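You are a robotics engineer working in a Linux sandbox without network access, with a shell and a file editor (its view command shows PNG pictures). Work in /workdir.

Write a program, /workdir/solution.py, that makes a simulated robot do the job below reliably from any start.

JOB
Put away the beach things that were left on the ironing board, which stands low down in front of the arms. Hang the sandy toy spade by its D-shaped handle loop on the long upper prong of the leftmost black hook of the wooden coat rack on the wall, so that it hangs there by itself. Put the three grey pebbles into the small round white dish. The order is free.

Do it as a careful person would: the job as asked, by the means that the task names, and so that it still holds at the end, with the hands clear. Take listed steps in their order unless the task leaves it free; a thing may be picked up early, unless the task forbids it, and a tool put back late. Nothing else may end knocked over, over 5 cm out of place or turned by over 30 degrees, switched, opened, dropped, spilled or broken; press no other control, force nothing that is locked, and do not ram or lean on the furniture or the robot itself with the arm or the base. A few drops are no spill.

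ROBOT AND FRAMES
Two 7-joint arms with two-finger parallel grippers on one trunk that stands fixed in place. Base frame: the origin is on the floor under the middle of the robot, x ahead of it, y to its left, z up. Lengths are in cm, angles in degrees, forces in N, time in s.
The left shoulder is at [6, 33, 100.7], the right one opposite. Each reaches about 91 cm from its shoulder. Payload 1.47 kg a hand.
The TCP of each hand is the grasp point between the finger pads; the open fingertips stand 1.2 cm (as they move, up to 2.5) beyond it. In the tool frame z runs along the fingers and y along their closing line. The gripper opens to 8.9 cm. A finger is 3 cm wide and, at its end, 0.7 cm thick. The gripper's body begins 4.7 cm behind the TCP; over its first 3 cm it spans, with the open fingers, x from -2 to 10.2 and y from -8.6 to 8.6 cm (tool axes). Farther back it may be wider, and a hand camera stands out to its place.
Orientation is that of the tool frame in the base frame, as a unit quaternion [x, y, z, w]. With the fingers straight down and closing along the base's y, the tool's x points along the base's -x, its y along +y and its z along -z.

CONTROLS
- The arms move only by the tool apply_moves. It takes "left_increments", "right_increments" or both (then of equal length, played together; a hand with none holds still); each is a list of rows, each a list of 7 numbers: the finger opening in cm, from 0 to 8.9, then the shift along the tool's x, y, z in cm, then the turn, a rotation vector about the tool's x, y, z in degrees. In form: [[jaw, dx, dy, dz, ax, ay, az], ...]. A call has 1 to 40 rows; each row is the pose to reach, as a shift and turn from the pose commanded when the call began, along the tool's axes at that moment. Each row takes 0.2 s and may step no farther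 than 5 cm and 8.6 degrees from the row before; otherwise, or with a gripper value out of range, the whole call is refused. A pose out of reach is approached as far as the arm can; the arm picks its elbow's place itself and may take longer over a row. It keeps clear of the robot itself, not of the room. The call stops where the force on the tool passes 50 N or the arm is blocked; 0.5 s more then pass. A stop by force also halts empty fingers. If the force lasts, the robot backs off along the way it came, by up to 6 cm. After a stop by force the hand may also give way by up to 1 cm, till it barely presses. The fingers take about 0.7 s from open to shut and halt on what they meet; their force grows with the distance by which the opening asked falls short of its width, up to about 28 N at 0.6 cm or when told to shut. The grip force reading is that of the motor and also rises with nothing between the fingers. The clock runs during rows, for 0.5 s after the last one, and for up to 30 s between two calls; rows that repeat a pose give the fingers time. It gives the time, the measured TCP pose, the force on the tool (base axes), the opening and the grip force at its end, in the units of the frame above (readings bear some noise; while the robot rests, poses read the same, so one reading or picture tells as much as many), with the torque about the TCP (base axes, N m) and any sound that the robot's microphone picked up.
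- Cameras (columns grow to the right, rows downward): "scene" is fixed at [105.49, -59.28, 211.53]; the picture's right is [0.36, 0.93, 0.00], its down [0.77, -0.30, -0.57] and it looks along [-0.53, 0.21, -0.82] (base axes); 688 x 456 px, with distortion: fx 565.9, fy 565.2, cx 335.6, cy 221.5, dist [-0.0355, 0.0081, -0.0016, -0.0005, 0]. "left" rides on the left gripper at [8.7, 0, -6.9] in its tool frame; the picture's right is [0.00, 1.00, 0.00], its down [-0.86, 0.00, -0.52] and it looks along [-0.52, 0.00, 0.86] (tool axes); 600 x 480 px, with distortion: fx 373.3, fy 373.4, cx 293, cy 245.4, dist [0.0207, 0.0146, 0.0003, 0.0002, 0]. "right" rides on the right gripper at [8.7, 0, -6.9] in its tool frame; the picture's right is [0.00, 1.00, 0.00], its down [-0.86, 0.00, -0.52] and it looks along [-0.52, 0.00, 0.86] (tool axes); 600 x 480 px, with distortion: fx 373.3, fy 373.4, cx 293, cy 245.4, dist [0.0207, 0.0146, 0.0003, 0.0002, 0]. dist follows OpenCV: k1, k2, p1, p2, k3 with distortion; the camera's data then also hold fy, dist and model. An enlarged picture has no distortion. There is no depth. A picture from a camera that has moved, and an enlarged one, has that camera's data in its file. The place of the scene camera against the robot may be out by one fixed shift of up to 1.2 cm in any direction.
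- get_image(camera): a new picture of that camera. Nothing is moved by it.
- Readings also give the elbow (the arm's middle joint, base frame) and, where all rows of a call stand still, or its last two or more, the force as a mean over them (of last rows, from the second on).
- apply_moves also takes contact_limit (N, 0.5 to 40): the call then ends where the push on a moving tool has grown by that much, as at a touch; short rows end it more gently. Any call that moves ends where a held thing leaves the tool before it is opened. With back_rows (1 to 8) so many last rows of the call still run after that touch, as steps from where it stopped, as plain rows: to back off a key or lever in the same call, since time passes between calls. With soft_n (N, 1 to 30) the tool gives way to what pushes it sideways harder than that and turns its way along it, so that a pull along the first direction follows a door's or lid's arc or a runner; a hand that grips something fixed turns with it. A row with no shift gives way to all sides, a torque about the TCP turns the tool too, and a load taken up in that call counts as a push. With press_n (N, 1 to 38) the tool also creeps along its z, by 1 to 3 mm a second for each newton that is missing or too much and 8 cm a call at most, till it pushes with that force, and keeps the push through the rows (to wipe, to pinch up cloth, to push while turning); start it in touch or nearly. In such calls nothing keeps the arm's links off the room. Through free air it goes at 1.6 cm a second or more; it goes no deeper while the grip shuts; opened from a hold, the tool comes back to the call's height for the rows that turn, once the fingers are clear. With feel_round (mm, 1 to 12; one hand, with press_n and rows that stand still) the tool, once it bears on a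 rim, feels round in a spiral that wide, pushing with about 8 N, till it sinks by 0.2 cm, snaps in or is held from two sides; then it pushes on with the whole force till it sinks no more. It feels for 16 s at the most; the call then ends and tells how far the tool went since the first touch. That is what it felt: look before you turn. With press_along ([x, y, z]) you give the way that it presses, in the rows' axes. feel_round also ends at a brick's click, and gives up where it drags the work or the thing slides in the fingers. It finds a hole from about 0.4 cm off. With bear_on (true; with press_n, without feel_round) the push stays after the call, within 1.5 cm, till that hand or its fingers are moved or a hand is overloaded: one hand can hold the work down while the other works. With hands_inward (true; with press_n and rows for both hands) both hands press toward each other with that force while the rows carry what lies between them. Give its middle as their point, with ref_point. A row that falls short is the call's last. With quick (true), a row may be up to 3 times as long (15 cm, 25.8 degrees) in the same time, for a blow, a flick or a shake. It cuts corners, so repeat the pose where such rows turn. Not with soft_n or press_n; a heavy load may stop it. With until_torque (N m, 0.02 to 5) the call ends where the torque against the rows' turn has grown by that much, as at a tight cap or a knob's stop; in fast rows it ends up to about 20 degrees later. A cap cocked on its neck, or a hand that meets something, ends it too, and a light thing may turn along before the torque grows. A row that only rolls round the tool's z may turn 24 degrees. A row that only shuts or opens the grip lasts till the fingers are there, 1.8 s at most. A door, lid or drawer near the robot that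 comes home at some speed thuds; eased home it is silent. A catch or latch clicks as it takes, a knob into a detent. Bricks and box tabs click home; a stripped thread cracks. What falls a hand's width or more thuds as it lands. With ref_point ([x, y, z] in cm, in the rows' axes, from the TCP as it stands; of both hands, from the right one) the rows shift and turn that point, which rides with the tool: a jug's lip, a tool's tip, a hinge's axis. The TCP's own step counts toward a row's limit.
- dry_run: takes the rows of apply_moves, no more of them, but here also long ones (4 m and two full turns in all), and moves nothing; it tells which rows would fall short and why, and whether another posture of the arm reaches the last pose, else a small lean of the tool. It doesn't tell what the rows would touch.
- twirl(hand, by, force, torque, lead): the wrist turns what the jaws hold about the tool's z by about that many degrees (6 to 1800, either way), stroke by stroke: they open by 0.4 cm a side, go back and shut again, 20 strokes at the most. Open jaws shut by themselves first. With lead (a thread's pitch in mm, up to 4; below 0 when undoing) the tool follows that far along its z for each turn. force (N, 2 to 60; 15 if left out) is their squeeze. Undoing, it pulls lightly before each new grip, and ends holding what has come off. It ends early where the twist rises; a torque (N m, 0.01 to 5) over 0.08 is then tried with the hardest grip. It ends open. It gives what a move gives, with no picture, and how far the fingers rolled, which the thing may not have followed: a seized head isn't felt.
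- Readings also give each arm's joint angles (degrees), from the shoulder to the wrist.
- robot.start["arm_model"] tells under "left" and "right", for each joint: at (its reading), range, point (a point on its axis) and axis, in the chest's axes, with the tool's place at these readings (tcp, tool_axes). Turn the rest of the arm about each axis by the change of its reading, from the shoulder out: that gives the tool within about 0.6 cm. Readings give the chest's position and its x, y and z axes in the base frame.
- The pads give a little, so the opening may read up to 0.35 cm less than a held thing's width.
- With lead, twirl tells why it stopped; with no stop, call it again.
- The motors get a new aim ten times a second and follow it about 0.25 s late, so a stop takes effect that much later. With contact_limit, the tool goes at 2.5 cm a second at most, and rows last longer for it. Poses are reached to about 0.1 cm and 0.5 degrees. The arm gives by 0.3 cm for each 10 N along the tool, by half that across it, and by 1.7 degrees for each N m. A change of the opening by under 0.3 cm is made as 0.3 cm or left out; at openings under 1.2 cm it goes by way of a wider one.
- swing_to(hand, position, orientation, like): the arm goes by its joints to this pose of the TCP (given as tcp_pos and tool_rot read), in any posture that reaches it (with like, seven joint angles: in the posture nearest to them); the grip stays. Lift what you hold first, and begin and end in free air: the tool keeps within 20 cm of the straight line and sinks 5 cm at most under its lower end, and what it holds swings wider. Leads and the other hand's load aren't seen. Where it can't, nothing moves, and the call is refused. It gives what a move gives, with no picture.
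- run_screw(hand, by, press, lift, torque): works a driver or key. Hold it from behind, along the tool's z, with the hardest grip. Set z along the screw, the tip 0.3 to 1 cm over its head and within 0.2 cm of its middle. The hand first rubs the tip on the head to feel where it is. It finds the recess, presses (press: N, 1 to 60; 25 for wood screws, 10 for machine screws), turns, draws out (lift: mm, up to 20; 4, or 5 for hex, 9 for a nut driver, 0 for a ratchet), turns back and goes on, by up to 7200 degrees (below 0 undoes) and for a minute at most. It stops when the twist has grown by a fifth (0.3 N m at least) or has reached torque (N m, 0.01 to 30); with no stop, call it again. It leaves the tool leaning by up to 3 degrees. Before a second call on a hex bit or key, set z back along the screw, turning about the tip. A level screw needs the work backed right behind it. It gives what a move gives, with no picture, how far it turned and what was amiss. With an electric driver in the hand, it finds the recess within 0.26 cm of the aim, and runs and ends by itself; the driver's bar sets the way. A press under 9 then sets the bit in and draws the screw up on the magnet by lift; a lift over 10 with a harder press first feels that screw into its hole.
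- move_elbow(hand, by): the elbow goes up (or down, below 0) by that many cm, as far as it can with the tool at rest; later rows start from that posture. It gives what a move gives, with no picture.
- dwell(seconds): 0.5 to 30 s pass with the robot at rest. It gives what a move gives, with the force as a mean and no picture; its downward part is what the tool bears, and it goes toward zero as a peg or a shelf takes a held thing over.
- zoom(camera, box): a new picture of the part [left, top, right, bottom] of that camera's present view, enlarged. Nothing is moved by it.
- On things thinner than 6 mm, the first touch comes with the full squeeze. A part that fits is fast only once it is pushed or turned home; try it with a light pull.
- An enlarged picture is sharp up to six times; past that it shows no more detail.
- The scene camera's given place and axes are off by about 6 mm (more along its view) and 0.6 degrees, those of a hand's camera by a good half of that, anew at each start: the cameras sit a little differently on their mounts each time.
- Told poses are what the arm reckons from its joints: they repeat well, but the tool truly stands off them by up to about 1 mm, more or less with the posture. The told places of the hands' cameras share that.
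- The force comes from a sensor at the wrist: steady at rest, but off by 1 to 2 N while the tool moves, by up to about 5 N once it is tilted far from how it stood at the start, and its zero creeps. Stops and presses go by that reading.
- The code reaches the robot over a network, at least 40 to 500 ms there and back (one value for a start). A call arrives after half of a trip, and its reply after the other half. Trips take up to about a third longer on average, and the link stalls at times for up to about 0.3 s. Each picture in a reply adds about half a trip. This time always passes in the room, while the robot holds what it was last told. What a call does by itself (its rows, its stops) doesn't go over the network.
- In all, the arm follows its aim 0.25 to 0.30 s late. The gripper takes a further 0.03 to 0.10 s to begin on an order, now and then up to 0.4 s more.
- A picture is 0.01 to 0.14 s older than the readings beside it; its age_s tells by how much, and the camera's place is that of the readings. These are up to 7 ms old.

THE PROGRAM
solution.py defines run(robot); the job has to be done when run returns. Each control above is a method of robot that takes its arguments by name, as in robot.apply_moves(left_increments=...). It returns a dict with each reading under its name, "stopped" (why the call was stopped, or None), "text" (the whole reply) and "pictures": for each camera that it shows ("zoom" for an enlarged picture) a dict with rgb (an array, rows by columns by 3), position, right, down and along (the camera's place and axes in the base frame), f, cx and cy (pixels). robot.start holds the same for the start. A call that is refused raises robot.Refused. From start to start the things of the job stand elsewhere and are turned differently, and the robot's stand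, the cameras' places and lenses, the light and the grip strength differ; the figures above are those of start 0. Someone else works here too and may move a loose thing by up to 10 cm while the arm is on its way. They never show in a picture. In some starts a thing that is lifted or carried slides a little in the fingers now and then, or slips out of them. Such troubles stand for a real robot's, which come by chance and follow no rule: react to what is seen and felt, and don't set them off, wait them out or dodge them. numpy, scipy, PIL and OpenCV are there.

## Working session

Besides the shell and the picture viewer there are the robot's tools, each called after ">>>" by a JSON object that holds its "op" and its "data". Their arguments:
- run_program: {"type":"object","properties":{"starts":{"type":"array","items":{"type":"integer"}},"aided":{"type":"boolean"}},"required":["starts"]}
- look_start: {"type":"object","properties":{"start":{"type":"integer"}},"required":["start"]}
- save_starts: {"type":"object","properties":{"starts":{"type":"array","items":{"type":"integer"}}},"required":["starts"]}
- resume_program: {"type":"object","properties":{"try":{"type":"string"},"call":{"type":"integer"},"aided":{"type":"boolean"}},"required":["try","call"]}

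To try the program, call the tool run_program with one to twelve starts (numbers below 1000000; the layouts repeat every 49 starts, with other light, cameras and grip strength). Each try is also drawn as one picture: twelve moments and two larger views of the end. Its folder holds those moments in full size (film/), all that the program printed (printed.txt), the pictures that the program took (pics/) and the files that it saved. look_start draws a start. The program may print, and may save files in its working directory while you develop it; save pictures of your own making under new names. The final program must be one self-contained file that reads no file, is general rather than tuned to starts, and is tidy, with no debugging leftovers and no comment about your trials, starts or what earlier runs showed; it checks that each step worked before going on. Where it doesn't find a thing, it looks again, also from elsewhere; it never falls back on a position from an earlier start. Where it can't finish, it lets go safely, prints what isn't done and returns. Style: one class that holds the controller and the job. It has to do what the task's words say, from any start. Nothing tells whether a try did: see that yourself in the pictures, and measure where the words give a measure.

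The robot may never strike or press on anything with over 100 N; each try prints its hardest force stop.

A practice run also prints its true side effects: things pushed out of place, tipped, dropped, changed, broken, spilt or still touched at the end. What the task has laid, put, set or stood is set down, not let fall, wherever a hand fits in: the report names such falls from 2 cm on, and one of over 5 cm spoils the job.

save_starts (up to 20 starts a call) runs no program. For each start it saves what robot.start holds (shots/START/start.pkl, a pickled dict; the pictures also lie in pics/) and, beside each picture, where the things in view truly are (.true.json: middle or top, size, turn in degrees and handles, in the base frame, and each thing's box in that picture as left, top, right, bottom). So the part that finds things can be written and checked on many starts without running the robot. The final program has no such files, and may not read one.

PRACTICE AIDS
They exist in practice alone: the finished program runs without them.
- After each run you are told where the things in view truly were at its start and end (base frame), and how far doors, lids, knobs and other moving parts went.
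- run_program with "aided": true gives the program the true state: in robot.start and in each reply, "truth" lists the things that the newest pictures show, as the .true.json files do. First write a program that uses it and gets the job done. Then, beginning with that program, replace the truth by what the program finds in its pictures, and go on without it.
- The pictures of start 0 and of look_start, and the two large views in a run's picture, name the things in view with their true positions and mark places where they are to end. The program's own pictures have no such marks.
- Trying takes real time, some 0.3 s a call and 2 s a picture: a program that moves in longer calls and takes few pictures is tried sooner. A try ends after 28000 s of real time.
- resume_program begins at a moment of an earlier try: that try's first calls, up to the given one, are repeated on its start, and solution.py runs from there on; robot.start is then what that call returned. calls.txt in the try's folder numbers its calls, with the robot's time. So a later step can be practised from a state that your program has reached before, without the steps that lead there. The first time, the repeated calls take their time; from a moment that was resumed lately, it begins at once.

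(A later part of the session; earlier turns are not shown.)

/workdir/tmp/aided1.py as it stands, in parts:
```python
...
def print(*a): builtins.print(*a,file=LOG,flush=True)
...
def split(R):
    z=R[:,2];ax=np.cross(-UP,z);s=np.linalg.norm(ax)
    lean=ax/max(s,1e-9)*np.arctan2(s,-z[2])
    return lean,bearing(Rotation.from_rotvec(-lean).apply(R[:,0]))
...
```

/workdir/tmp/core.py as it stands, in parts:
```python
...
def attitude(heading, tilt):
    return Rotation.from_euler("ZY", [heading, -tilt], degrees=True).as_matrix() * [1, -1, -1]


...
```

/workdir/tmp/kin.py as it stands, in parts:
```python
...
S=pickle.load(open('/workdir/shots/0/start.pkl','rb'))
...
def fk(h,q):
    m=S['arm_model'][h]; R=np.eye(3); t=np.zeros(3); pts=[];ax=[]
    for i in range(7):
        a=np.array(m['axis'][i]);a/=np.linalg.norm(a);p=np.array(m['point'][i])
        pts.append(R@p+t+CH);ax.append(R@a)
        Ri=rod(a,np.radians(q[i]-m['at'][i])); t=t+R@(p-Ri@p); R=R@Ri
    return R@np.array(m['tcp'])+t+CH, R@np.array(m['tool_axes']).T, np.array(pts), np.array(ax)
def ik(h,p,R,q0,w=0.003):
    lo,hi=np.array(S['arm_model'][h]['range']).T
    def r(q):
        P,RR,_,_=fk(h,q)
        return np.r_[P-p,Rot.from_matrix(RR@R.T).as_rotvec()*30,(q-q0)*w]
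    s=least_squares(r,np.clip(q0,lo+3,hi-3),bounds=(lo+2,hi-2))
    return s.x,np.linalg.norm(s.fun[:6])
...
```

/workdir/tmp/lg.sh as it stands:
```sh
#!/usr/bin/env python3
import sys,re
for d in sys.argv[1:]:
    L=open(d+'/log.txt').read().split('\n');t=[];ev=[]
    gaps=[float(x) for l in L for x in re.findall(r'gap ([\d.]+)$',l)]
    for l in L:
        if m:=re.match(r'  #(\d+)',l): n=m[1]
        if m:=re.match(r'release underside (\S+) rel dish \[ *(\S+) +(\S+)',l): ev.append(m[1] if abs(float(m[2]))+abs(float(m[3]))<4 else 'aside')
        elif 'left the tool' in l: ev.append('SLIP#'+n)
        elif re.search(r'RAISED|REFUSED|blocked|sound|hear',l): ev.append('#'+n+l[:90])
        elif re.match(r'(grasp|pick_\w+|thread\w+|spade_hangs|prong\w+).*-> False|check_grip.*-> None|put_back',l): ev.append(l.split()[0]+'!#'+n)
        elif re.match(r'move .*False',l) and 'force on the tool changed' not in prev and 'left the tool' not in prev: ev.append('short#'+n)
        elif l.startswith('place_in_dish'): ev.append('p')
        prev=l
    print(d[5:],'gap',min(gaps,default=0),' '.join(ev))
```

>>> {"op": "run_program", "data": {"starts": [29,0,1,4,5,6,7,9,10,11,13,15]}}

```text
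start 29: the program ran to its end; ended at 351 s after 168 calls; force stops 0; side effects: none; picture: runs/017_start29/film.png
truly, at the start (base frame, cm): sand spade middle [60.0, -1.5, 88.7], turned 0.0 degrees; left coat rack hook top [40.0, -59.5, 161.8], turned 180.0 degrees; beach pebble middle [86.2, -10.8, 88.8], turned 63.0 degrees; ramekin middle [81.6, 8.9, 90.0], turned -167.0 degrees; beach pebble middle [78.5, 23.7, 88.8], turned -115.0 degrees; beach pebble middle [84.7, -21.0, 88.8], turned -85.0 degrees; right key safe code wheel middle [53.6, -58.3, 128.5], turned to 0.0 degrees (shut 0.0, open 324.0); key safe door middle [58.0, -58.4, 120.2], turned to -0.0 degrees (shut 0.0, open 95.0); middle key safe code wheel middle [58.0, -58.3, 128.5], turned to 0.0 degrees (shut 0.0, open 324.0); left key safe code wheel middle [62.4, -58.3, 128.5], turned to 0.0 degrees (shut 0.0, open 324.0)
truly, at the end (base frame, cm): sand spade middle [40.0, -53.3, 148.1], turned -1.0 degrees; left coat rack hook top [40.0, -59.5, 161.8], turned 180.0 degrees; beach pebble middle [80.2, 7.1, 89.9], turned 145.0 degrees; ramekin middle [81.4, 9.0, 90.0], turned -167.0 degrees; beach pebble middle [82.8, 8.5, 89.4], turned -175.0 degrees; beach pebble middle [80.2, 10.2, 89.8], turned 32.0 degrees; right key safe code wheel middle [53.6, -58.3, 128.5], turned to 0.0 degrees (shut 0.0, open 324.0); key safe door middle [58.0, -58.4, 120.2], turned to -0.0 degrees (shut 0.0, open 95.0); middle key safe code wheel middle [58.0, -58.3, 128.5], turned to 0.0 degrees (shut 0.0, open 324.0); left key safe code wheel middle [62.4, -58.3, 128.5], turned to 0.0 degrees (shut 0.0, open 324.0)
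truly, parts that move: right key safe code wheel turns from 0 (shut) to 324 (open) degrees: 0 at the start, 0 to 0 on the way, 0 at the end; key safe door turns from 0 (shut) to 95 (open) degrees: -0 at the start, -0 to -0 on the way, -0 at the end; middle key safe code wheel turns from 0 (shut) to 324 (open) degrees: 0 at the start, 0 to 0 on the way, 0 at the end; left key safe code wheel turns from 0 (shut) to 324 (open) degrees: 0 at the start, 0 to 0 on the way, 0 at the end
The spade hangs on the leftmost hook and the pebbles are in the dish.

start 0: the program ran to its end; ended at 231 s after 118 calls; force stops 0; side effects: none; picture: runs/017_start0/film.png
truly, at the start (base frame, cm): sand spade middle [55.0, -11.5, 88.7], turned 0.0 degrees; left coat rack hook top [35.0, -69.5, 161.8], turned 180.0 degrees; beach pebble middle [72.8, -21.9, 88.8], turned 36.0 degrees; ramekin middle [68.6, 8.9, 90.0], turned 93.0 degrees; beach pebble middle [48.0, 15.7, 88.8], turned -141.0 degrees; beach pebble middle [64.3, -22.5, 88.8], turned -152.0 degrees; right key safe code wheel middle [48.6, -68.3, 128.5], turned to 0.0 degrees (shut 0.0, open 324.0); key safe door middle [53.0, -68.4, 120.2], turned to -0.0 degrees (shut 0.0, open 95.0); middle key safe code wheel middle [53.0, -68.3, 128.5], turned to 0.0 degrees (shut 0.0, open 324.0); left key safe code wheel middle [57.4, -68.3, 128.5], turned to 0.0 degrees (shut 0.0, open 324.0)
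truly, at the end (base frame, cm): sand spade middle [34.9, -63.3, 148.1], turned 0.0 degrees; left coat rack hook top [35.0, -69.5, 161.8], turned 180.0 degrees; beach pebble middle [67.2, 9.3, 90.1], turned -3.0 degrees; ramekin middle [68.8, 9.0, 90.0], turned 95.0 degrees; beach pebble middle [70.2, 9.1, 89.4], turned -165.0 degrees; beach pebble middle [67.5, 8.0, 91.8], turned -149.0 degrees; right key safe code wheel middle [48.6, -68.3, 128.5], turned to 0.0 degrees (shut 0.0, open 324.0); middle key safe code wheel middle [53.0, -68.3, 128.5], turned to 0.0 degrees (shut 0.0, open 324.0); key safe door middle [53.0, -68.4, 120.2], turned to -0.0 degrees (shut 0.0, open 95.0)
truly, parts that move: right key safe code wheel turns from 0 (shut) to 324 (open) degrees: 0 at the start, 0 to 0 on the way, 0 at the end; key safe door turns from 0 (shut) to 95 (open) degrees: -0 at the start, -0 to -0 on the way, -0 at the end; middle key safe code wheel turns from 0 (shut) to 324 (open) degrees: 0 at the start, 0 to 0 on the way, 0 at the end; left key safe code wheel turns from 0 (shut) to 324 (open) degrees: 0 at the start, 0 to 0 on the way, 0 at the end
The spade hangs on the leftmost hook and the pebbles are in the dish.

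start 1: the program ran to its end; ended at 246 s after 118 calls; force stops 0; side effects: none; picture: runs/017_start1/film.png
truly, at the start (base frame, cm): sand spade middle [50.0, -1.5, 88.7], turned 0.0 degrees; left coat rack hook top [30.0, -59.5, 161.8], turned 180.0 degrees; beach pebble middle [59.7, -4.7, 88.8], turned -143.0 degrees; ramekin middle [69.1, -2.1, 90.0], turned 17.0 degrees; beach pebble middle [75.9, 16.1, 88.8], turned 179.0 degrees; beach pebble middle [74.0, -18.1, 88.8], turned -160.0 degrees; right key safe code wheel middle [43.6, -58.3, 128.5], turned to 0.0 degrees (shut 0.0, open 324.0); key safe door middle [48.0, -58.4, 120.2], turned to -0.0 degrees (shut 0.0, open 95.0); middle key safe code wheel middle [48.0, -58.3, 128.5], turned to 0.0 degrees (shut 0.0, open 324.0); left key safe code wheel middle [52.4, -58.3, 128.5], turned to 0.0 degrees (shut 0.0, open 324.0)
truly, at the end (base frame, cm): sand spade middle [30.0, -60.9, 145.8], turned 0.0 degrees; left coat rack hook top [30.0, -59.5, 161.8], turned 180.0 degrees; beach pebble middle [70.4, -2.2, 89.4], turned 166.0 degrees; ramekin middle [69.2, -2.2, 90.0], turned 17.0 degrees; beach pebble middle [67.4, -2.4, 90.1], turned -167.0 degrees; beach pebble middle [70.6, -1.9, 91.4], turned -178.0 degrees; right key safe code wheel middle [43.6, -58.3, 128.5], turned to 0.0 degrees (shut 0.0, open 324.0); key safe door middle [48.0, -58.4, 120.2], turned to -0.0 degrees (shut 0.0, open 95.0); middle key safe code wheel middle [48.0, -58.3, 128.5], turned to 0.0 degrees (shut 0.0, open 324.0); left key safe code wheel middle [52.4, -58.3, 128.5], turned to 0.0 degrees (shut 0.0, open 324.0)
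truly, parts that move: right key safe code wheel turns from 0 (shut) to 324 (open) degrees: 0 at the start, 0 to 0 on the way, 0 at the end; key safe door turns from 0 (shut) to 95 (open) degrees: -0 at the start, -0 to -0 on the way, -0 at the end; middle key safe code wheel turns from 0 (shut) to 324 (open) degrees: 0 at the start, 0 to 0 on the way, 0 at the end; left key safe code wheel turns from 0 (shut) to 324 (open) degrees: 0 at the start, 0 to 0 on the way, 0 at the end
The spade hangs on the leftmost hook and the pebbles are in the dish.

start 4: the program ran to its end; ended at 279 s after 140 calls; force stops 0; side effects: none; picture: runs/017_start4/film.png
truly, at the start (base frame, cm): sand spade middle [60.0, -1.5, 88.7], turned 0.0 degrees; left coat rack hook top [40.0, -59.5, 161.8], turned 180.0 degrees; beach pebble middle [84.2, -5.0, 88.8], turned 63.0 degrees; ramekin middle [72.2, 9.2, 90.0], turned -83.0 degrees; beach pebble middle [54.5, 25.1, 88.8], turned 82.0 degrees; beach pebble middle [73.5, -20.0, 88.8], turned 160.0 degrees; right key safe code wheel middle [53.6, -58.3, 128.5], turned to 0.0 degrees (shut 0.0, open 324.0); key safe door middle [58.0, -58.4, 120.2], turned to -0.0 degrees (shut 0.0, open 95.0); middle key safe code wheel middle [58.0, -58.3, 128.5], turned to 0.0 degrees (shut 0.0, open 324.0); spare key middle [56.4, -61.8, 116.1], turned -90.0 degrees; shoe dryer wall switch middle [31.4, -63.6, 99.7], turned to 7.0 degrees (shut -7.0, open 7.0); left key safe code wheel middle [62.4, -58.3, 128.5], turned to 0.0 degrees (shut 0.0, open 324.0)
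truly, at the end (base frame, cm): sand spade middle [39.9, -53.4, 148.1], turned 2.0 degrees; left coat rack hook top [40.0, -59.5, 161.8], turned 180.0 degrees; beach pebble middle [74.0, 9.0, 91.0], turned 49.0 degrees; ramekin middle [72.5, 8.7, 90.0], turned -87.0 degrees; beach pebble middle [73.9, 8.3, 89.4], turned 175.0 degrees; beach pebble middle [70.7, 9.0, 89.8], turned -138.0 degrees; right key safe code wheel middle [53.6, -58.3, 128.5], turned to 0.0 degrees (shut 0.0, open 324.0); key safe door middle [58.0, -58.4, 120.2], turned to -0.0 degrees (shut 0.0, open 95.0); middle key safe code wheel middle [58.0, -58.3, 128.5], turned to 0.0 degrees (shut 0.0, open 324.0); spare key middle [56.4, -61.8, 116.1], turned -90.0 degrees; left key safe code wheel middle [62.4, -58.3, 128.5], turned to 0.0 degrees (shut 0.0, open 324.0); shoe dryer wall switch middle [31.4, -63.6, 99.7], turned to 7.0 degrees (shut -7.0, open 7.0)
truly, parts that move: right key safe code wheel turns from 0 (shut) to 324 (open) degrees: 0 at the start, 0 to 0 on the way, 0 at the end; key safe door turns from 0 (shut) to 95 (open) degrees: -0 at the start, -0 to -0 on the way, -0 at the end; middle key safe code wheel turns from 0 (shut) to 324 (open) degrees: 0 at the start, 0 to 0 on the way, 0 at the end; shoe dryer wall switch turns from -7 (shut) to 7 (open) degrees: 7 at the start, 7 to 7 on the way, 7 at the end; left key safe code wheel turns from 0 (shut) to 324 (open) degrees: 0 at the start, 0 to 0 on the way, 0 at the end
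The spade hangs on the leftmost hook and the pebbles are in the dish.

start 5: the program ran to its end; ended at 231 s after 119 calls; force stops 0; side effects: none; picture: runs/017_start5/film.png
truly, at the start (base frame, cm): sand spade middle [55.0, -11.5, 88.7], turned 0.0 degrees; left coat rack hook top [35.0, -69.5, 161.8], turned 180.0 degrees; beach pebble middle [77.3, -21.8, 88.8], turned 121.0 degrees; ramekin middle [74.3, 3.1, 90.0], turned 38.0 degrees; beach pebble middle [64.3, 13.3, 88.8], turned -41.0 degrees; beach pebble middle [63.9, -29.5, 88.8], turned -147.0 degrees; right key safe code wheel middle [48.6, -68.3, 128.5], turned to 0.0 degrees (shut 0.0, open 324.0); key safe door middle [53.0, -68.4, 120.2], turned to -0.0 degrees (shut 0.0, open 95.0); middle key safe code wheel middle [53.0, -68.3, 128.5], turned to 0.0 degrees (shut 0.0, open 324.0)
truly, at the end (base frame, cm): sand spade middle [34.9, -63.3, 148.1], turned 0.0 degrees; left coat rack hook top [35.0, -69.5, 161.8], turned 180.0 degrees; beach pebble middle [73.0, 1.0, 89.9], turned 155.0 degrees; ramekin middle [74.0, 3.2, 90.0], turned 37.0 degrees; beach pebble middle [75.5, 3.0, 89.4], turned -11.0 degrees; beach pebble middle [72.1, 4.0, 89.7], turned -122.0 degrees; right key safe code wheel middle [48.6, -68.3, 128.5], turned to 0.0 degrees (shut 0.0, open 324.0); middle key safe code wheel middle [53.0, -68.3, 128.5], turned to 0.0 degrees (shut 0.0, open 324.0); key safe door middle [53.0, -68.4, 120.2], turned to -0.0 degrees (shut 0.0, open 95.0)
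truly, parts that move: right key safe code wheel turns from 0 (shut) to 324 (open) degrees: 0 at the start, 0 to 0 on the way, 0 at the end; key safe door turns from 0 (shut) to 95 (open) degrees: -0 at the start, -0 to -0 on the way, -0 at the end; middle key safe code wheel turns from 0 (shut) to 324 (open) degrees: 0 at the start, 0 to 0 on the way, 0 at the end; left key safe code wheel turns from 0 (shut) to 324 (open) degrees: 0 at the start, 0 to 0 on the way, 0 at the end
The spade hangs on the leftmost hook and the pebbles are in the dish.

start 6: the program ran to its end; ended at 288 s after 128 calls; force stops 0; side effects: none; picture: runs/017_start6/film.png
truly, at the start (base frame, cm): sand spade middle [45.0, -11.5, 88.7], turned 0.0 degrees; left coat rack hook top [25.0, -69.5, 161.8], turned 180.0 degrees; beach pebble middle [54.8, -25.0, 88.8], turned -156.0 degrees; ramekin middle [69.5, -26.4, 90.0], turned -46.0 degrees; beach pebble middle [70.8, 19.4, 88.8], turned -72.0 degrees; beach pebble middle [64.8, -15.9, 88.8], turned 104.0 degrees; right key safe code wheel middle [38.6, -68.3, 128.5], turned to 0.0 degrees (shut 0.0, open 324.0); key safe door middle [43.0, -68.4, 120.2], turned to -0.0 degrees (shut 0.0, open 95.0); middle key safe code wheel middle [43.0, -68.3, 128.5], turned to 0.0 degrees (shut 0.0, open 324.0); left key safe code wheel middle [47.4, -68.3, 128.5], turned to 0.0 degrees (shut 0.0, open 324.0)
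truly, at the end (base frame, cm): sand spade middle [25.0, -63.3, 148.1], turned -1.0 degrees; left coat rack hook top [25.0, -69.5, 161.8], turned 180.0 degrees; beach pebble middle [68.0, -26.0, 89.9], turned 116.0 degrees; ramekin middle [69.9, -26.4, 90.0], turned -45.0 degrees; beach pebble middle [71.5, -26.8, 91.1], turned -12.0 degrees; beach pebble middle [71.2, -27.0, 89.4], turned -8.0 degrees; right key safe code wheel middle [38.6, -68.3, 128.5], turned to 0.0 degrees (shut 0.0, open 324.0); middle key safe code wheel middle [43.0, -68.3, 128.5], turned to 0.0 degrees (shut 0.0, open 324.0); key safe door middle [43.0, -68.4, 120.2], turned to -0.0 degrees (shut 0.0, open 95.0); left key safe code wheel middle [47.4, -68.3, 128.5], turned to 0.0 degrees (shut 0.0, open 324.0)
truly, parts that move: right key safe code wheel turns from 0 (shut) to 324 (open) degrees: 0 at the start, 0 to 0 on the way, 0 at the end; key safe door turns from 0 (shut) to 95 (open) degrees: -0 at the start, -0 to -0 on the way, -0 at the end; middle key safe code wheel turns from 0 (shut) to 324 (open) degrees: 0 at the start, 0 to 0 on the way, 0 at the end; left key safe code wheel turns from 0 (shut) to 324 (open) degrees: 0 at the start, 0 to 0 on the way, 0 at the end
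The spade hangs on the leftmost hook and the pebbles are in the dish.

start 7: the program ran to its end; ended at 291 s after 146 calls; force stops 0; side effects: none; picture: runs/017_start7/film.png
truly, at the start (base frame, cm): sand spade middle [45.0, -11.5, 88.7], turned 0.0 degrees; left coat rack hook top [25.0, -69.5, 161.8], turned 180.0 degrees; beach pebble middle [67.2, -1.9, 88.8], turned 148.0 degrees; ramekin middle [65.2, -14.9, 90.0], turned 40.0 degrees; beach pebble middle [56.2, 3.9, 88.8], turned 132.0 degrees; beach pebble middle [65.8, -28.8, 88.8], turned 84.0 degrees; right key safe code wheel middle [38.6, -68.3, 128.5], turned to 0.0 degrees (shut 0.0, open 324.0); key safe door middle [43.0, -68.4, 120.2], turned to -0.0 degrees (shut 0.0, open 95.0); middle key safe code wheel middle [43.0, -68.3, 128.5], turned to 0.0 degrees (shut 0.0, open 324.0); left key safe code wheel middle [47.4, -68.3, 128.5], turned to 0.0 degrees (shut 0.0, open 324.0)
truly, at the end (base frame, cm): sand spade middle [25.0, -63.5, 148.1], turned -2.0 degrees; left coat rack hook top [25.0, -69.5, 161.8], turned 180.0 degrees; beach pebble middle [65.6, -12.8, 90.2], turned 166.0 degrees; ramekin middle [65.5, -15.0, 90.0], turned 40.0 degrees; beach pebble middle [67.0, -15.2, 89.4], turned 139.0 degrees; beach pebble middle [63.9, -15.7, 89.4], turned -28.0 degrees; right key safe code wheel middle [38.6, -68.3, 128.5], turned to 0.0 degrees (shut 0.0, open 324.0); middle key safe code wheel middle [43.0, -68.3, 128.5], turned to 0.0 degrees (shut 0.0, open 324.0); key safe door middle [43.0, -68.4, 120.2], turned to -0.0 degrees (shut 0.0, open 95.0); left key safe code wheel middle [47.4, -68.3, 128.5], turned to 0.0 degrees (shut 0.0, open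 324.0)
truly, parts that move: right key safe code wheel turns from 0 (shut) to 324 (open) degrees: 0 at the start, 0 to 0 on the way, 0 at the end; key safe door turns from 0 (shut) to 95 (open) degrees: -0 at the start, -0 to -0 on the way, -0 at the end; middle key safe code wheel turns from 0 (shut) to 324 (open) degrees: 0 at the start, 0 to 0 on the way, 0 at the end; left key safe code wheel turns from 0 (shut) to 324 (open) degrees: 0 at the start, 0 to 0 on the way, 0 at the end
The spade hangs on the leftmost hook and the pebbles are in the dish.

start 9: the program ran to its end; ended at 304 s after 136 calls; force stops 0; side effects: none; picture: runs/017_start9/film.png
truly, at the start (base frame, cm): sand spade middle [55.0, -1.5, 88.7], turned 0.0 degrees; left coat rack hook top [35.0, -59.5, 161.8], turned 180.0 degrees; beach pebble middle [76.5, 3.3, 88.8], turned -93.0 degrees; ramekin middle [76.9, 17.8, 90.0], turned -161.0 degrees; beach pebble middle [66.9, 16.5, 88.8], turned -141.0 degrees; beach pebble middle [70.4, -16.8, 88.8], turned -23.0 degrees; right key safe code wheel middle [48.6, -58.3, 128.5], turned to 0.0 degrees (shut 0.0, open 324.0); key safe door middle [53.0, -58.4, 120.2], turned to -0.0 degrees (shut 0.0, open 95.0); middle key safe code wheel middle [53.0, -58.3, 128.5], turned to 0.0 degrees (shut 0.0, open 324.0); left key safe code wheel middle [57.4, -58.3, 128.5], turned to 0.0 degrees (shut 0.0, open 324.0)
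truly, at the end (base frame, cm): sand spade middle [34.9, -53.3, 148.1], turned 1.0 degrees; left coat rack hook top [35.0, -59.5, 161.8], turned 180.0 degrees; beach pebble middle [78.8, 18.6, 91.5], turned -16.0 degrees; ramekin middle [77.0, 17.8, 90.0], turned -162.0 degrees; beach pebble middle [78.4, 18.1, 89.4], turned -164.0 degrees; beach pebble middle [75.7, 17.6, 91.0], turned 30.0 degrees; right key safe code wheel middle [48.6, -58.3, 128.5], turned to 0.0 degrees (shut 0.0, open 324.0); key safe door middle [53.0, -58.4, 120.2], turned to -0.0 degrees (shut 0.0, open 95.0); middle key safe code wheel middle [53.0, -58.3, 128.5], turned to 0.0 degrees (shut 0.0, open 324.0); left key safe code wheel middle [57.4, -58.3, 128.5], turned to 0.0 degrees (shut 0.0, open 324.0)
truly, parts that move: right key safe code wheel turns from 0 (shut) to 324 (open) degrees: 0 at the start, 0 to 0 on the way, 0 at the end; key safe door turns from 0 (shut) to 95 (open) degrees: -0 at the start, -0 to -0 on the way, -0 at the end; middle key safe code wheel turns from 0 (shut) to 324 (open) degrees: 0 at the start, 0 to 0 on the way, 0 at the end; left key safe code wheel turns from 0 (shut) to 324 (open) degrees: 0 at the start, 0 to 0 on the way, 0 at the end
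The spade hangs on the leftmost hook and the pebbles are in the dish.

start 10: the program ran to its end; ended at 285 s after 132 calls; force stops 0; side effects: none; picture: runs/017_start10/film.png
truly, at the start (base frame, cm): sand spade middle [45.0, -11.5, 88.7], turned 0.0 degrees; left coat rack hook top [25.0, -69.5, 161.8], turned 180.0 degrees; beach pebble middle [67.0, -24.3, 88.8], turned -85.0 degrees; ramekin middle [60.1, -12.8, 90.0], turned -125.0 degrees; beach pebble middle [68.8, -0.7, 88.8], turned 179.0 degrees; beach pebble middle [70.7, -13.8, 88.8], turned -9.0 degrees; right key safe code wheel middle [38.6, -68.3, 128.5], turned to 0.0 degrees (shut 0.0, open 324.0); key safe door middle [43.0, -68.4, 120.2], turned to -0.0 degrees (shut 0.0, open 95.0); middle key safe code wheel middle [43.0, -68.3, 128.5], turned to 0.0 degrees (shut 0.0, open 324.0); left key safe code wheel middle [47.4, -68.3, 128.5], turned to 0.0 degrees (shut 0.0, open 324.0)
truly, at the end (base frame, cm): sand spade middle [25.0, -63.3, 148.1], turned -1.0 degrees; left coat rack hook top [25.0, -69.5, 161.8], turned 180.0 degrees; beach pebble middle [61.8, -12.9, 89.4], turned -39.0 degrees; ramekin middle [60.2, -12.9, 90.0], turned -124.0 degrees; beach pebble middle [59.1, -11.6, 90.8], turned 165.0 degrees; beach pebble middle [58.4, -13.5, 89.4], turned -36.0 degrees; right key safe code wheel middle [38.6, -68.3, 128.5], turned to 0.0 degrees (shut 0.0, open 324.0); middle key safe code wheel middle [43.0, -68.3, 128.5], turned to 0.0 degrees (shut 0.0, open 324.0); key safe door middle [43.0, -68.4, 120.2], turned to -0.0 degrees (shut 0.0, open 95.0); left key safe code wheel middle [47.4, -68.3, 128.5], turned to 0.0 degrees (shut 0.0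, open 324.0)
truly, parts that move: right key safe code wheel turns from 0 (shut) to 324 (open) degrees: 0 at the start, 0 to 0 on the way, 0 at the end; key safe door turns from 0 (shut) to 95 (open) degrees: -0 at the start, -0 to -0 on the way, -0 at the end; middle key safe code wheel turns from 0 (shut) to 324 (open) degrees: 0 at the start, 0 to 0 on the way, 0 at the end; left key safe code wheel turns from 0 (shut) to 324 (open) degrees: 0 at the start, 0 to 0 on the way, 0 at the end
The spade hangs on the leftmost hook and the pebbles are in the dish.

start 11: the program ran to its end; ended at 270 s after 144 calls; force stops 0; side effects: none; picture: runs/017_start11/film.png
truly, at the start (base frame, cm): sand spade middle [55.0, -1.5, 88.7], turned 0.0 degrees; left coat rack hook top [35.0, -59.5, 161.8], turned 180.0 degrees; beach pebble middle [74.5, -20.1, 88.8], turned -70.0 degrees; ramekin middle [65.9, 22.2, 90.0], turned 0.0 degrees; beach pebble middle [54.3, 32.6, 88.8], turned 143.0 degrees; beach pebble middle [78.0, -11.5, 88.8], turned -29.0 degrees; right key safe code wheel middle [48.6, -58.3, 128.5], turned to 0.0 degrees (shut 0.0, open 324.0); key safe door middle [53.0, -58.4, 120.2], turned to -0.0 degrees (shut 0.0, open 95.0); middle key safe code wheel middle [53.0, -58.3, 128.5], turned to 0.0 degrees (shut 0.0, open 324.0); left key safe code wheel middle [57.4, -58.3, 128.5], turned to 0.0 degrees (shut 0.0, open 324.0)
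truly, at the end (base frame, cm): sand spade middle [34.9, -53.6, 148.1], turned -3.0 degrees; left coat rack hook top [35.0, -59.5, 161.8], turned 180.0 degrees; beach pebble middle [64.5, 21.7, 90.1], turned 4.0 degrees; ramekin middle [66.0, 22.0, 90.0], turned -1.0 degrees; beach pebble middle [67.4, 22.2, 89.4], turned -153.0 degrees; beach pebble middle [67.4, 23.0, 91.3], turned 36.0 degrees; right key safe code wheel middle [48.6, -58.3, 128.5], turned to 0.0 degrees (shut 0.0, open 324.0); key safe door middle [53.0, -58.4, 120.2], turned to -0.0 degrees (shut 0.0, open 95.0); middle key safe code wheel middle [53.0, -58.3, 128.5], turned to 0.0 degrees (shut 0.0, open 324.0); left key safe code wheel middle [57.4, -58.3, 128.5], turned to 0.0 degrees (shut 0.0, open 324.0)
truly, parts that move: right key safe code wheel turns from 0 (shut) to 324 (open) degrees: 0 at the start, 0 to 0 on the way, 0 at the end; key safe door turns from 0 (shut) to 95 (open) degrees: -0 at the start, -0 to -0 on the way, -0 at the end; middle key safe code wheel turns from 0 (shut) to 324 (open) degrees: 0 at the start, 0 to 0 on the way, 0 at the end; left key safe code wheel turns from 0 (shut) to 324 (open) degrees: 0 at the start, 0 to 0 on the way, 0 at the end
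The spade hangs on the leftmost hook and the pebbles are in the dish.

start 13: the program ran to its end; ended at 282 s after 124 calls; force stops 0; side effects: none; picture: runs/017_start13/film.png
truly, at the start (base frame, cm): sand spade middle [50.0, -6.5, 88.7], turned 0.0 degrees; left coat rack hook top [30.0, -64.5, 161.8], turned 180.0 degrees; beach pebble middle [72.0, -8.9, 88.8], turned -72.0 degrees; ramekin middle [62.2, -20.3, 90.0], turned 56.0 degrees; beach pebble middle [75.6, -0.5, 88.8], turned 157.0 degrees; beach pebble middle [74.3, -17.0, 88.8], turned 133.0 degrees; right key safe code wheel middle [43.6, -63.3, 128.5], turned to 0.0 degrees (shut 0.0, open 324.0); key safe door middle [48.0, -63.4, 120.2], turned to -0.0 degrees (shut 0.0, open 95.0); middle key safe code wheel middle [48.0, -63.3, 128.5], turned to 0.0 degrees (shut 0.0, open 324.0); left key safe code wheel middle [52.4, -63.3, 128.5], turned to 0.0 degrees (shut 0.0, open 324.0)
truly, at the end (base frame, cm): sand spade middle [30.0, -58.5, 148.1], turned -2.0 degrees; left coat rack hook top [30.0, -64.5, 161.8], turned 180.0 degrees; beach pebble middle [63.5, -18.1, 89.8], turned -24.0 degrees; ramekin middle [62.7, -20.3, 90.0], turned 55.0 degrees; beach pebble middle [60.3, -20.0, 89.8], turned 93.0 degrees; beach pebble middle [63.4, -20.7, 89.4], turned 168.0 degrees; right key safe code wheel middle [43.6, -63.3, 128.5], turned to 0.0 degrees (shut 0.0, open 324.0); middle key safe code wheel middle [48.0, -63.3, 128.5], turned to 0.0 degrees (shut 0.0, open 324.0); key safe door middle [48.0, -63.4, 120.2], turned to -0.0 degrees (shut 0.0, open 95.0); left key safe code wheel middle [52.4, -63.3, 128.5], turned to 0.0 degrees (shut 0.0, open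 324.0)
truly, parts that move: right key safe code wheel turns from 0 (shut) to 324 (open) degrees: 0 at the start, 0 to 0 on the way, 0 at the end; key safe door turns from 0 (shut) to 95 (open) degrees: -0 at the start, -0 to -0 on the way, -0 at the end; middle key safe code wheel turns from 0 (shut) to 324 (open) degrees: 0 at the start, 0 to 0 on the way, 0 at the end; left key safe code wheel turns from 0 (shut) to 324 (open) degrees: 0 at the start, 0 to 0 on the way, 0 at the end
The spade hangs on the leftmost hook and the pebbles are in the dish.

start 15: the program ran to its end; ended at 256 s after 139 calls; force stops 0; side effects: none; picture: runs/017_start15/film.png
truly, at the start (base frame, cm): sand spade middle [50.0, -6.5, 88.7], turned 0.0 degrees; left coat rack hook top [30.0, -64.5, 161.8], turned 180.0 degrees; beach pebble middle [74.5, -16.3, 88.8], turned 27.0 degrees; ramekin middle [62.2, 8.0, 90.0], turned -70.0 degrees; beach pebble middle [75.4, -5.5, 88.8], turned -121.0 degrees; beach pebble middle [65.8, -22.6, 88.8], turned -178.0 degrees; right key safe code wheel middle [43.6, -63.3, 128.5], turned to 0.0 degrees (shut 0.0, open 324.0); key safe door middle [48.0, -63.4, 120.2], turned to -0.0 degrees (shut 0.0, open 95.0); middle key safe code wheel middle [48.0, -63.3, 128.5], turned to 0.0 degrees (shut 0.0, open 324.0); left key safe code wheel middle [52.4, -63.3, 128.5], turned to 0.0 degrees (shut 0.0, open 324.0)
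truly, at the end (base frame, cm): sand spade middle [29.9, -58.4, 148.1], turned 0.0 degrees; left coat rack hook top [30.0, -64.5, 161.8], turned 180.0 degrees; beach pebble middle [61.3, 8.2, 89.4], turned -13.0 degrees; ramekin middle [62.0, 8.1, 90.0], turned -72.0 degrees; beach pebble middle [63.7, 9.2, 90.2], turned 179.0 degrees; beach pebble middle [60.7, 8.0, 91.0], turned -162.0 degrees; right key safe code wheel middle [43.6, -63.3, 128.5], turned to 0.0 degrees (shut 0.0, open 324.0); middle key safe code wheel middle [48.0, -63.3, 128.5], turned to 0.0 degrees (shut 0.0, open 324.0); key safe door middle [48.0, -63.4, 120.2], turned to -0.0 degrees (shut 0.0, open 95.0); left key safe code wheel middle [52.4, -63.3, 128.5], turned to 0.0 degrees (shut 0.0, open 324.0)
truly, parts that move: right key safe code wheel turns from 0 (shut) to 324 (open) degrees: 0 at the start, 0 to 0 on the way, 0 at the end; key safe door turns from 0 (shut) to 95 (open) degrees: -0 at the start, -0 to -0 on the way, -0 at the end; middle key safe code wheel turns from 0 (shut) to 324 (open) degrees: 0 at the start, 0 to 0 on the way, 0 at the end; left key safe code wheel turns from 0 (shut) to 324 (open) degrees: 0 at the start, 0 to 0 on the way, 0 at the end
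The spade hangs on the leftmost hook and the pebbles are in the dish.
```

```bash
cd /workdir; tmp/lg.sh runs/017_start*; ls runs/017_start1/pics | grep png | tr '\n' ' ' | cut -c1-300; echo; grep -v " look " runs/017_start1/log.txt | sed 's/ q \[[^]]*\]//' | sed -n '/pick_spade/,/attempt/p' | cut -c1-130; grep -B1 -A3 "^find_hook" runs/016_start12/log.txt | cut -c1-250
```

```text
017_start0 gap 26.2 p 0.78 p 2.04 p p p 3.69
017_start1 gap 6.0 p 0.82 p 2.02 p p p 3.55
017_start10 gap 25.6 p 0.62 p 2.24 grasp!#96 pick_pebble!#96 p p p 3.62
017_start11 gap 16.1 p 0.68 p 1.97 grasp!#95 pick_pebble!#95 SLIP#108 p p p 3.84
017_start13 gap 21.2 p 0.92 p p p 2.52 p p 2.98
017_start15 gap 20.5 p p 0.50 p 2.31 grasp!#104 pick_pebble!#104 p p p 3.98
017_start29 gap 17.0 short#26 short#62 grasp!#62 pick_pebble!#62 p 0.81 aside p 2.11 aside p p 3.18
017_start4 gap 17.0 short#26 #27  #27 56s apply right [ 47.42 -25.08 130.  ] q [   9   49   98   46 -152  168   57] w 8.84 short#27 short#50 SLIP#64 p 0.77 SLIP#96 grasp!#98 pick_pebble!#98 p 2.02 p 3.21
017_start5 gap 26.1 p 0.89 p 1.88 p p p 3.38
017_start6 gap 22.2 p 0.65 p 2.08 aside p 2.36
017_start7 gap 23.3 grasp!#59 pick_pebble!#59 SLIP#71 grasp!#73 pick_pebble!#73 p 0.92 p 2.38 p p p 3.47
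017_start9 gap 15.9 p 0.79 pick_pebble!#72 p p p 2.38 p p p 3.50
000_left.png 000_right.png 000_scene.png 005_left.png 008_left.png 010_right.png 013_right.png 017_right.png 024_right.png 026_right.png 028_right.png 031_right.png 035_right.png 043_right.png 046_right.png 050_right.png 058_right.png 065_left.png 067_right.png 071_right.png 078_right.png 088_left.p

pick_spade (right) -> True  
  #32 72s apply right [ 30.28 -38.08 157.47] w 1.61 F [0.0, 0.5, -0.7]   
check_grip (right) -> <> [10.22  0.   30.38] 
  #34 78s apply right [ 29.9  -49.33 161.1 ] w 1.61 F [0.3, 0.4, -0.7]   
check_grip (right) -> <> [10.22 -0.3  29.62] 
  #36 80s apply right [ 30.01 -49.45 161.08] w 1.61 F [0.2, 0.4, -0.5]   
  #37 84s apply right [ 29.91 -52.55 157.32] w 1.61 F [0.7, 0.8, -0.5]   
check_grip (right) -> <> [10.22 -0.45 30.38] 
prong_in_front (<>,[ 29.98 -59.56 164.72],R) -> True  
  #39 86s apply right [ 29.87 -53.81 155.97] w 1.61 F [0.1, 0.3, -0.8]   
  #40 89s apply right [ 29.93 -53.27 155.46] w 1.61 F [0.2, -0.1, -0.3] stopped in row 10 (right hand): the force on the tool chan
move (right,[ 29.89 -53.06 155.32],R) -> False  
thread_loop (right) -> True  
  #41 90s apply right [ 29.93 -53.27 155.44] w 2.4 F [0.1, 0.3, 0.3]   
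  #42 92s apply right [ 29.93 -53.27 155.44] w 7.0 F [0.4, 0.6, 0.0]   
  #43 94s apply right [ 30.06 -38.3  158.39] w 7.0 F [0.1, 0.5, 0.0]   
prong_in_front (<>,[ 30.01 -59.38 163.1 ],R) -> True  
spade_hangs (<>) -> True  
  #45 97s apply right [ 30.15 -28.25 158.44] w 7.0 F [0.2, 0.4, -0.3]   gap 26.8
  #46 102s apply right [ 33.77 -30.02 123.69] w 8.89 F [0.3, -0.4, -0.1]   gap 6.0
  #47 106s swing right [ 33.98 -29.93 123.65] w 8.89 F [0.4, -0.2, -0.2]   gap 16.9
attempt (fn) -> None  
  #25 55s apply right [ 44.94 -33.74 154.54] q [  27   11    5   68 -125  124   60] w 8.88 F [0.3, 0.4, 0.5]   
find_hook () -> None <hand=right knob=[ 40.13 -56.92 165.02] facing=-89.53> 
  #26 59s apply right [ 51.08 -22.69 131.5 ] q [ 52  59 -95  23 -14 127  60] w 4.76 F [0.6, -0.1, 0.4]   
move (right,[ 59.71  -7.62 101.01],R,4.80) -> False  
  #27 64s apply right [ 33.94 -29.95 123.76] q [ 139   33 -155   96   15  114  -14] w 8.83 F [0.2, 0.2, 0.6]   
```

```bash
cd /workdir; cat tmp/kin.py | head -50; grep -E "^  #(23|25|26|27|28|29|30|31|4[6-9]|5[0-2]) [0-9]" runs/017_start4/log.txt | cut -c1-220; echo; grep -E "^  #(25|26|32|4[3-7]) [0-9]" runs/017_start1/log.txt | cut -c1-120; echo; for d in runs/01[67]_start*; do echo -n "${d:5} "; grep -m1 "^find_hook" $d/log.txt | grep -o 'knob=[^]]*]' | tr '\n' ' '; grep -A3 -m1 "^spade_hangs" $d/log.txt | grep -o -E "q \[[^]]*\]|gap.*" | tr -s ' ' | tr '\n' ' '; echo; done
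```

```text
import numpy as np, pickle
from scipy.spatial.transform import Rotation as Rot
from scipy.optimize import least_squares
S=pickle.load(open('/workdir/shots/0/start.pkl','rb'))
CH=np.array([0,0,100.7])
def rod(a,t):
    K=np.array([[0,-a[2],a[1]],[a[2],0,-a[0]],[-a[1],a[0],0]])
    return np.eye(3)+np.sin(t)*K+(1-np.cos(t))*K@K
def fk(h,q):
    m=S['arm_model'][h]; R=np.eye(3); t=np.zeros(3); pts=[];ax=[]
    for i in range(7):
        a=np.array(m['axis'][i]);a/=np.linalg.norm(a);p=np.array(m['point'][i])
        pts.append(R@p+t+CH);ax.append(R@a)
        Ri=rod(a,np.radians(q[i]-m['at'][i])); t=t+R@(p-Ri@p); R=R@Ri
    return R@np.array(m['tcp'])+t+CH, R@np.array(m['tool_axes']).T, np.array(pts), np.array(ax)
def ik(h,p,R,q0,w=0.003):
    lo,hi=np.array(S['arm_model'][h]['range']).T
    def r(q):
        P,RR,_,_=fk(h,q)
        return np.r_[P-p,Rot.from_matrix(RR@R.T).as_rotvec()*30,(q-q0)*w]
    s=least_squares(r,np.clip(q0,lo+3,hi-3),bounds=(lo+2,hi-2))
    return s.x,np.linalg.norm(s.fun[:6])
def frame(z,x):
    z=np.array(z,float);z/=np.linalg.norm(z);x=np.array(x,float);x-=z*(x@z);x/=np.linalg.norm(x)
    return np.c_[x,np.cross(z,x),z]
if __name__=='__main__':
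    np.set_printoptions(precision=1,suppress=True,linewidth=160)
    q0=np.array(S['right_joint angles'])
    print(fk('right',np.zeros(7)));print(fk('left',np.zeros(7)))
    for hx,hy in [(35,-69.5),(40,-59.5),(30,-59.5),(20,-74.5),(25,-79.5)]:
      for up in (1,-1):
        q=q0.copy();print('hook',hx,hy,'cam up',up)
        R0=frame((0,0,-1),(0,-up,0)); p0=np.array([hx+20,hy+52,89.])
        for t in np.linspace(0,1,6):
            Rm=Rot.from_euler('z',t*90*up,degrees=True).as_matrix()@fk('right',q0)[1]
            q,e=ik('right',(1-t)*fk('right',q0)[0]+t*p0,Rm,q)
        print(q,round(e,2),fk('right',q)[2][3])
        for t in np.linspace(0,1,11)[1:]:
            Rm=Rot.from_euler('x',-t*90,degrees=True).as_matrix()@R0
            q,e=ik('right',(1-t)*p0+t*np.array([hx,hy+5,150]),Rm,q)
            if round(t*10)%5==0: print(q,round(e,2),fk('right',q)[2][[2,3,4]].ravel())
  #23 49s apply right [ 45.03 -39.32 154.68] q [  19    6    6   73 -121  120   64] w 8.89 F [-0.2, 0.3, -0.4]   
  #25 51s apply right [ 44.98 -34.39 154.65] q [  23   11    8   68 -125  124   60] w 8.89 F [-0.9, 0.4, -0.3]   
  #26 54s apply right [ 51.38 -23.53 131.66] q [  36   50   18   20 -110  143   70] w 4.75 F [-0.8, 0.1, -0.5]   
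  #27 56s apply right [ 47.42 -25.08 130.  ] q [   9   49   98   46 -152  168   57] w 8.84 F [-0.5, 0.0, 0.2] stopped in row 6 (right hand): the arm was blocked (arm near the robot's bo  
  #28 60s swing right [ 33.99 -30.1  123.69] q [  0 -28   3  97   2 110   3] w 8.84 F [0.2, 0.0, -0.4]   
  #29 63s apply right [ 60.58  -8.51 100.94] q [ 25  45  22  48 -39 108 128] w 4.84 F [-0.3, 0.9, -0.2]   
  #31 64s apply right [ 60.01  -7.95 100.93] q [ 25  45  22  49 -39 108 128] w 4.84 F [-0.1, -0.2, -0.3]   
  #46 96s apply right [ 39.87 -53.28 155.66] q [  19  -13   -7   81 -101   98   67] w 6.95 F [-1.1, 0.3, -0.6]   
  #47 99s apply right [ 39.8  -38.26 158.61] q [  26    2    9   61 -113  118   56] w 6.95 F [-1.1, 0.3, -0.3]   
  #49 101s apply right [ 39.84 -28.38 158.68] q [  40   22   12   35 -131  125   44] w 6.95 F [-1.0, 0.0, -0.3]   gap 26.7
  #50 104s apply right [ 38.84 -28.58 153.57] q [  41   32   30   18 -145  133   26] w 8.84 F [-1.0, 0.2, -0.5]   gap 24.5
  #51 108s swing right [ 34.   -30.04 123.66] q [  1 -28   3  97   2 110   4] w 8.84 F [0.5, 0.2, -0.1]   gap 17.1
  #52 110s apply left [ 58.4   17.04 125.27] q [  5  -8  15  92 -11  62  23] w 8.89 F [-0.2, 0.1, 0.1]   gap 17.2

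  #25 53s apply right [ 35.13 -33.95 154.68] q [   6   -7   29   88 -121  130   60] w 8.89 F [0.3, 0.3, -0.2]   
  #26 58s apply right [ 50.05  -7.85 100.89] q [ -3  36  64  80 -47 109 149] w 4.8 F [0.0, -0.2, -0.2]   
  #32 72s apply right [ 30.28 -38.08 157.47] q [-19 -17  44  72 -92 116  56] w 1.61 F [0.0, 0.5, -0.7]   
  #43 94s apply right [ 30.06 -38.3  158.39] q [-23 -25  39  82 -90 105  60] w 7.0 F [0.1, 0.5, 0.0]   
  #45 97s apply right [ 30.15 -28.25 158.44] q [ -43  -15   78   68 -104  123   54] w 7.0 F [0.2, 0.4, -0.3]   gap 26.8
  #46 102s apply right [ 33.77 -30.02 123.69] q [-64  60 149  91 -41 137  67] w 8.89 F [0.3, -0.4, -0.1]   gap 6.0
  #47 106s swing right [ 33.98 -29.93 123.65] q [  1 -27   3  97   2 111   4] w 8.89 F [0.4, -0.2, -0.2]   gap 16.9

016_start12 knob=[ 40.13 -56.92 165.02] q [ 34 15 18 49 -130 127 48] gap 26.9 q [ 1 -28 3 97 1 110 4] gap 17.5 
016_start19 knob=[ 39.97 -56.63 165.16] q [ 41 30 13 22 -136 122 39] gap 26.8 q [ 41 30 16 22 -136 126 35] gap 26.0 
016_start2 knob=[ 20.03 -71.9  165.07] q [ -9 -38 22 90 -88 103 53] gap 26.9 q [ 5 -27 0 97 0 110 6] gap 30.4 
016_start27 knob=[ 40.1  -56.27 164.75] q [ 38 17 12 45 -129 126 48] gap 26.7 q [ 5 -28 1 97 0 110 5] gap 16.8 
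016_start29 knob=[ 39.94 -56.74 165.01] q [ 30 18 26 46 -136 128 45] gap 26.8 q [ -8 32 122 47 -122 173 40] gap 18.0 
016_start3 knob=[ 35.03 -56.77 164.94] q [ 4 13 62 58 -146 137 41] gap 26.8 q [ 16 -28 -6 97 -3 110 10] gap 16.3 
016_start39 knob=[ 35.09 -56.54 164.84] q [ 20 7 37 61 -132 133 48] gap 26.7 q [ -9 -28 8 97 4 111 1] gap 15.9 
016_start8 knob=[ 40.05 -61.85 165.05] q [ -6 2 51 65 -119 123 55] gap 26.9 q [-16 -29 12 97 6 111 -2] gap 22.1 
017_start0 knob=[ 34.91 -66.84 165.01] q [ 29 -8 8 75 -114 121 58] gap 26.8 q [ 34 -29 -16 97 -8 111 17] gap 26.3 q [ 1 -27 3 97 2 111 4] gap 26.3 
017_start1 knob=[ 29.93 -56.79 165.05] q [ -43 -15 78 68 -104 123 54] gap 26.8 q [-64 60 149 91 -41 137 67] gap 6.0 q [ 1 -27 3 97 2 111 4] gap 16.9 
017_start10 knob=[ 25.04 -66.67 164.91] q [ 1 -27 28 88 -100 114 56] gap 26.7 q [ 11 -27 -3 96 -1 111 9] gap 26.2 
017_start11 knob=[ 34.95 -56.71 164.99] q [ 5 16 65 56 -152 138 39] gap 26.8 q [ 9 -28 -2 97 -1 110 8] gap 16.2 
017_start13 knob=[ 30.15 -61.63 164.92] q [ 27 -7 22 72 -118 131 51] gap 26.7 q [ 26 -28 -12 97 -6 111 14] gap 21.4 
017_start15 knob=[ 29.95 -61.64 164.96] q [ 27 -9 21 76 -118 130 52] gap 26.7 q [ 26 -28 -11 97 -6 111 14] gap 21.5 
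017_start29 knob=[ 39.94 -56.67 165.04] q [ 38 17 13 45 -129 126 47] gap 26.8 q [-24 -30 17 97 9 111 -6] gap 17.1 q [ 1 -28 3 97 2 111 4] gap 17.1 
017_start4 knob=[ 39.85 -56.66 165.04] q [ 40 22 12 35 -131 125 44] gap 26.7 q [ 41 32 30 18 -145 133 26] gap 24.5 
017_start5 knob=[ 34.93 -66.87 165.03] q [ 25 -9 12 75 -112 120 57] gap 26.8 q [ 30 -28 -13 96 -7 111 15] gap 26.5 
017_start6 knob=[ 25.19 -66.61 164.99] q [ 20 -23 20 87 -109 123 54] gap 26.9 q [ 29 -28 -13 97 -6 111 14] gap 24.4 
017_start7 knob=[ 25.09 -66.67 164.99] q [ -5 -30 29 88 -95 110 56] gap 26.6 q [ 6 -27 0 97 0 110 7] gap 26.6 
017_start9 knob=[ 34.88 -56.57 164.96] q [ 3 15 65 58 -150 138 40] gap 26.7 q [ 10 -27 -2 97 -1 110 8] gap 16.1 
```

```bash
cd /workdir/tmp; cat > t9.py <<'E'
import re,glob,numpy as np
from kin import *
from itertools import product
import core
np.set_printoptions(precision=0,suppress=True,linewidth=160)
print(np.array(S['arm_model']['right']['range']).T)
hand=np.array([*product((-2,11),(-8.6,8.6),(-4.7,-9)),*product((-1.6,1.6),(-5.5,5.5),(2.5,))])
def vec(s): return np.array([float(x) for x in s.split()])
def gaps(q,knob):
    p,R,pts,_=fk('right',q);b=knob+[0,-2.6,-1.8];sp=np.linspace(b,b+33.7*np.array([0,.39,-.92]),30)
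    arm=np.vstack([np.linspace(a,c,10) for a,c in zip(pts[1:],np.vstack([pts[2:],p-9*R[:,2]]))])
    H=p+hand@R.T
    return np.linalg.norm(arm[:,None]-sp,axis=-1).min()-6,np.linalg.norm(H[:,None]-sp,axis=-1).min(),H[:,1].min()-knob[1],H[:,2].min()
for d in sorted(glob.glob('/workdir/runs/01[67]_start*')):
    L=open(d+'/log.txt').read();knob=vec(re.search(r'knob=\[([^]]*)',L)[1])
    if knob[1]<-60: continue
    i=L.index('spade_hangs')
    qs=[vec(re.findall(r' q \[([^]]*)',L[:L.index('find_hook')])[-1]),vec(re.findall(r' q \[([^]]*)',L[:i])[-1]),vec(re.search(r' q \[([^]]*)',L[i:])[1])]
    out=[]
    for q0 in qs:
      for home in ((34,-30,123.7),(32,-18,123.7)):
        q1,_=ik('right',np.array(home),core.attitude(0,0),np.array(core.ELBOW_UP,float))
        G=np.array([gaps(q0+(q1-q0)*t,knob) for t in np.linspace(0,1,21)])
        out.append(G.min(0)[:3])
    print(d[-11:],knob[0].round(),*out)
E
python3 t9.py
```

```text
[[-175. -116. -175.   -3. -175.  -95. -175.]
 [ 175.  118.  175.  181.  175.  178.  175.]]
016_start12 40.0 [5. 1. 8.] [11.  5. 13.] [7. 2. 9.] [14.  7. 13.] [ 9.  3. 13.] [17. 11. 19.]
016_start19 40.0 [5. 0. 8.] [12.  5. 13.] [7. 1. 9.] [14.  8. 14.] [ 9.  4. 13.] [18. 12. 19.]
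016_start27 40.0 [4. 0. 7.] [11.  4. 12.] [6. 2. 8.] [13.  6. 12.] [ 8.  2. 12.] [17. 10. 18.]
016_start29 40.0 [5. 0. 8.] [12.  5. 13.] [ 8.  2. 10.] [14.  8. 14.] [ 9.  3. 13.] [18. 12. 20.]
/016_start3 35.0 [5. 1. 8.] [12.  5. 13.] [ 8.  2. 11.] [15.  9. 15.] [10.  5. 15.] [20. 13. 23.]
016_start39 35.0 [6. 1. 9.] [12.  6. 14.] [ 7.  1. 10.] [14.  7. 14.] [ 9.  4. 14.] [18. 11. 20.]
/017_start1 30.0 [7. 2. 9.] [13.  7. 15.] [ 8.  2. 10.] [15.  8. 14.] [11.  6. 15.] [20. 13. 22.]
017_start11 35.0 [6. 1. 9.] [12.  6. 14.] [ 9.  2. 11.] [16.  9. 15.] [10.  6. 16.] [19. 14. 24.]
017_start29 40.0 [5. 0. 8.] [12.  5. 13.] [7. 1. 8.] [13.  6. 13.] [ 9.  2. 12.] [17. 11. 19.]
/017_start4 40.0 [4. 1. 7.] [11.  4. 12.] [7. 1. 9.] [14.  7. 13.] [ 9.  3. 13.] [18. 11. 19.]
/017_start9 35.0 [6. 1. 8.] [12.  5. 14.] [ 8.  2. 11.] [15.  8. 15.] [10.  5. 15.] [19. 13. 23.]
```

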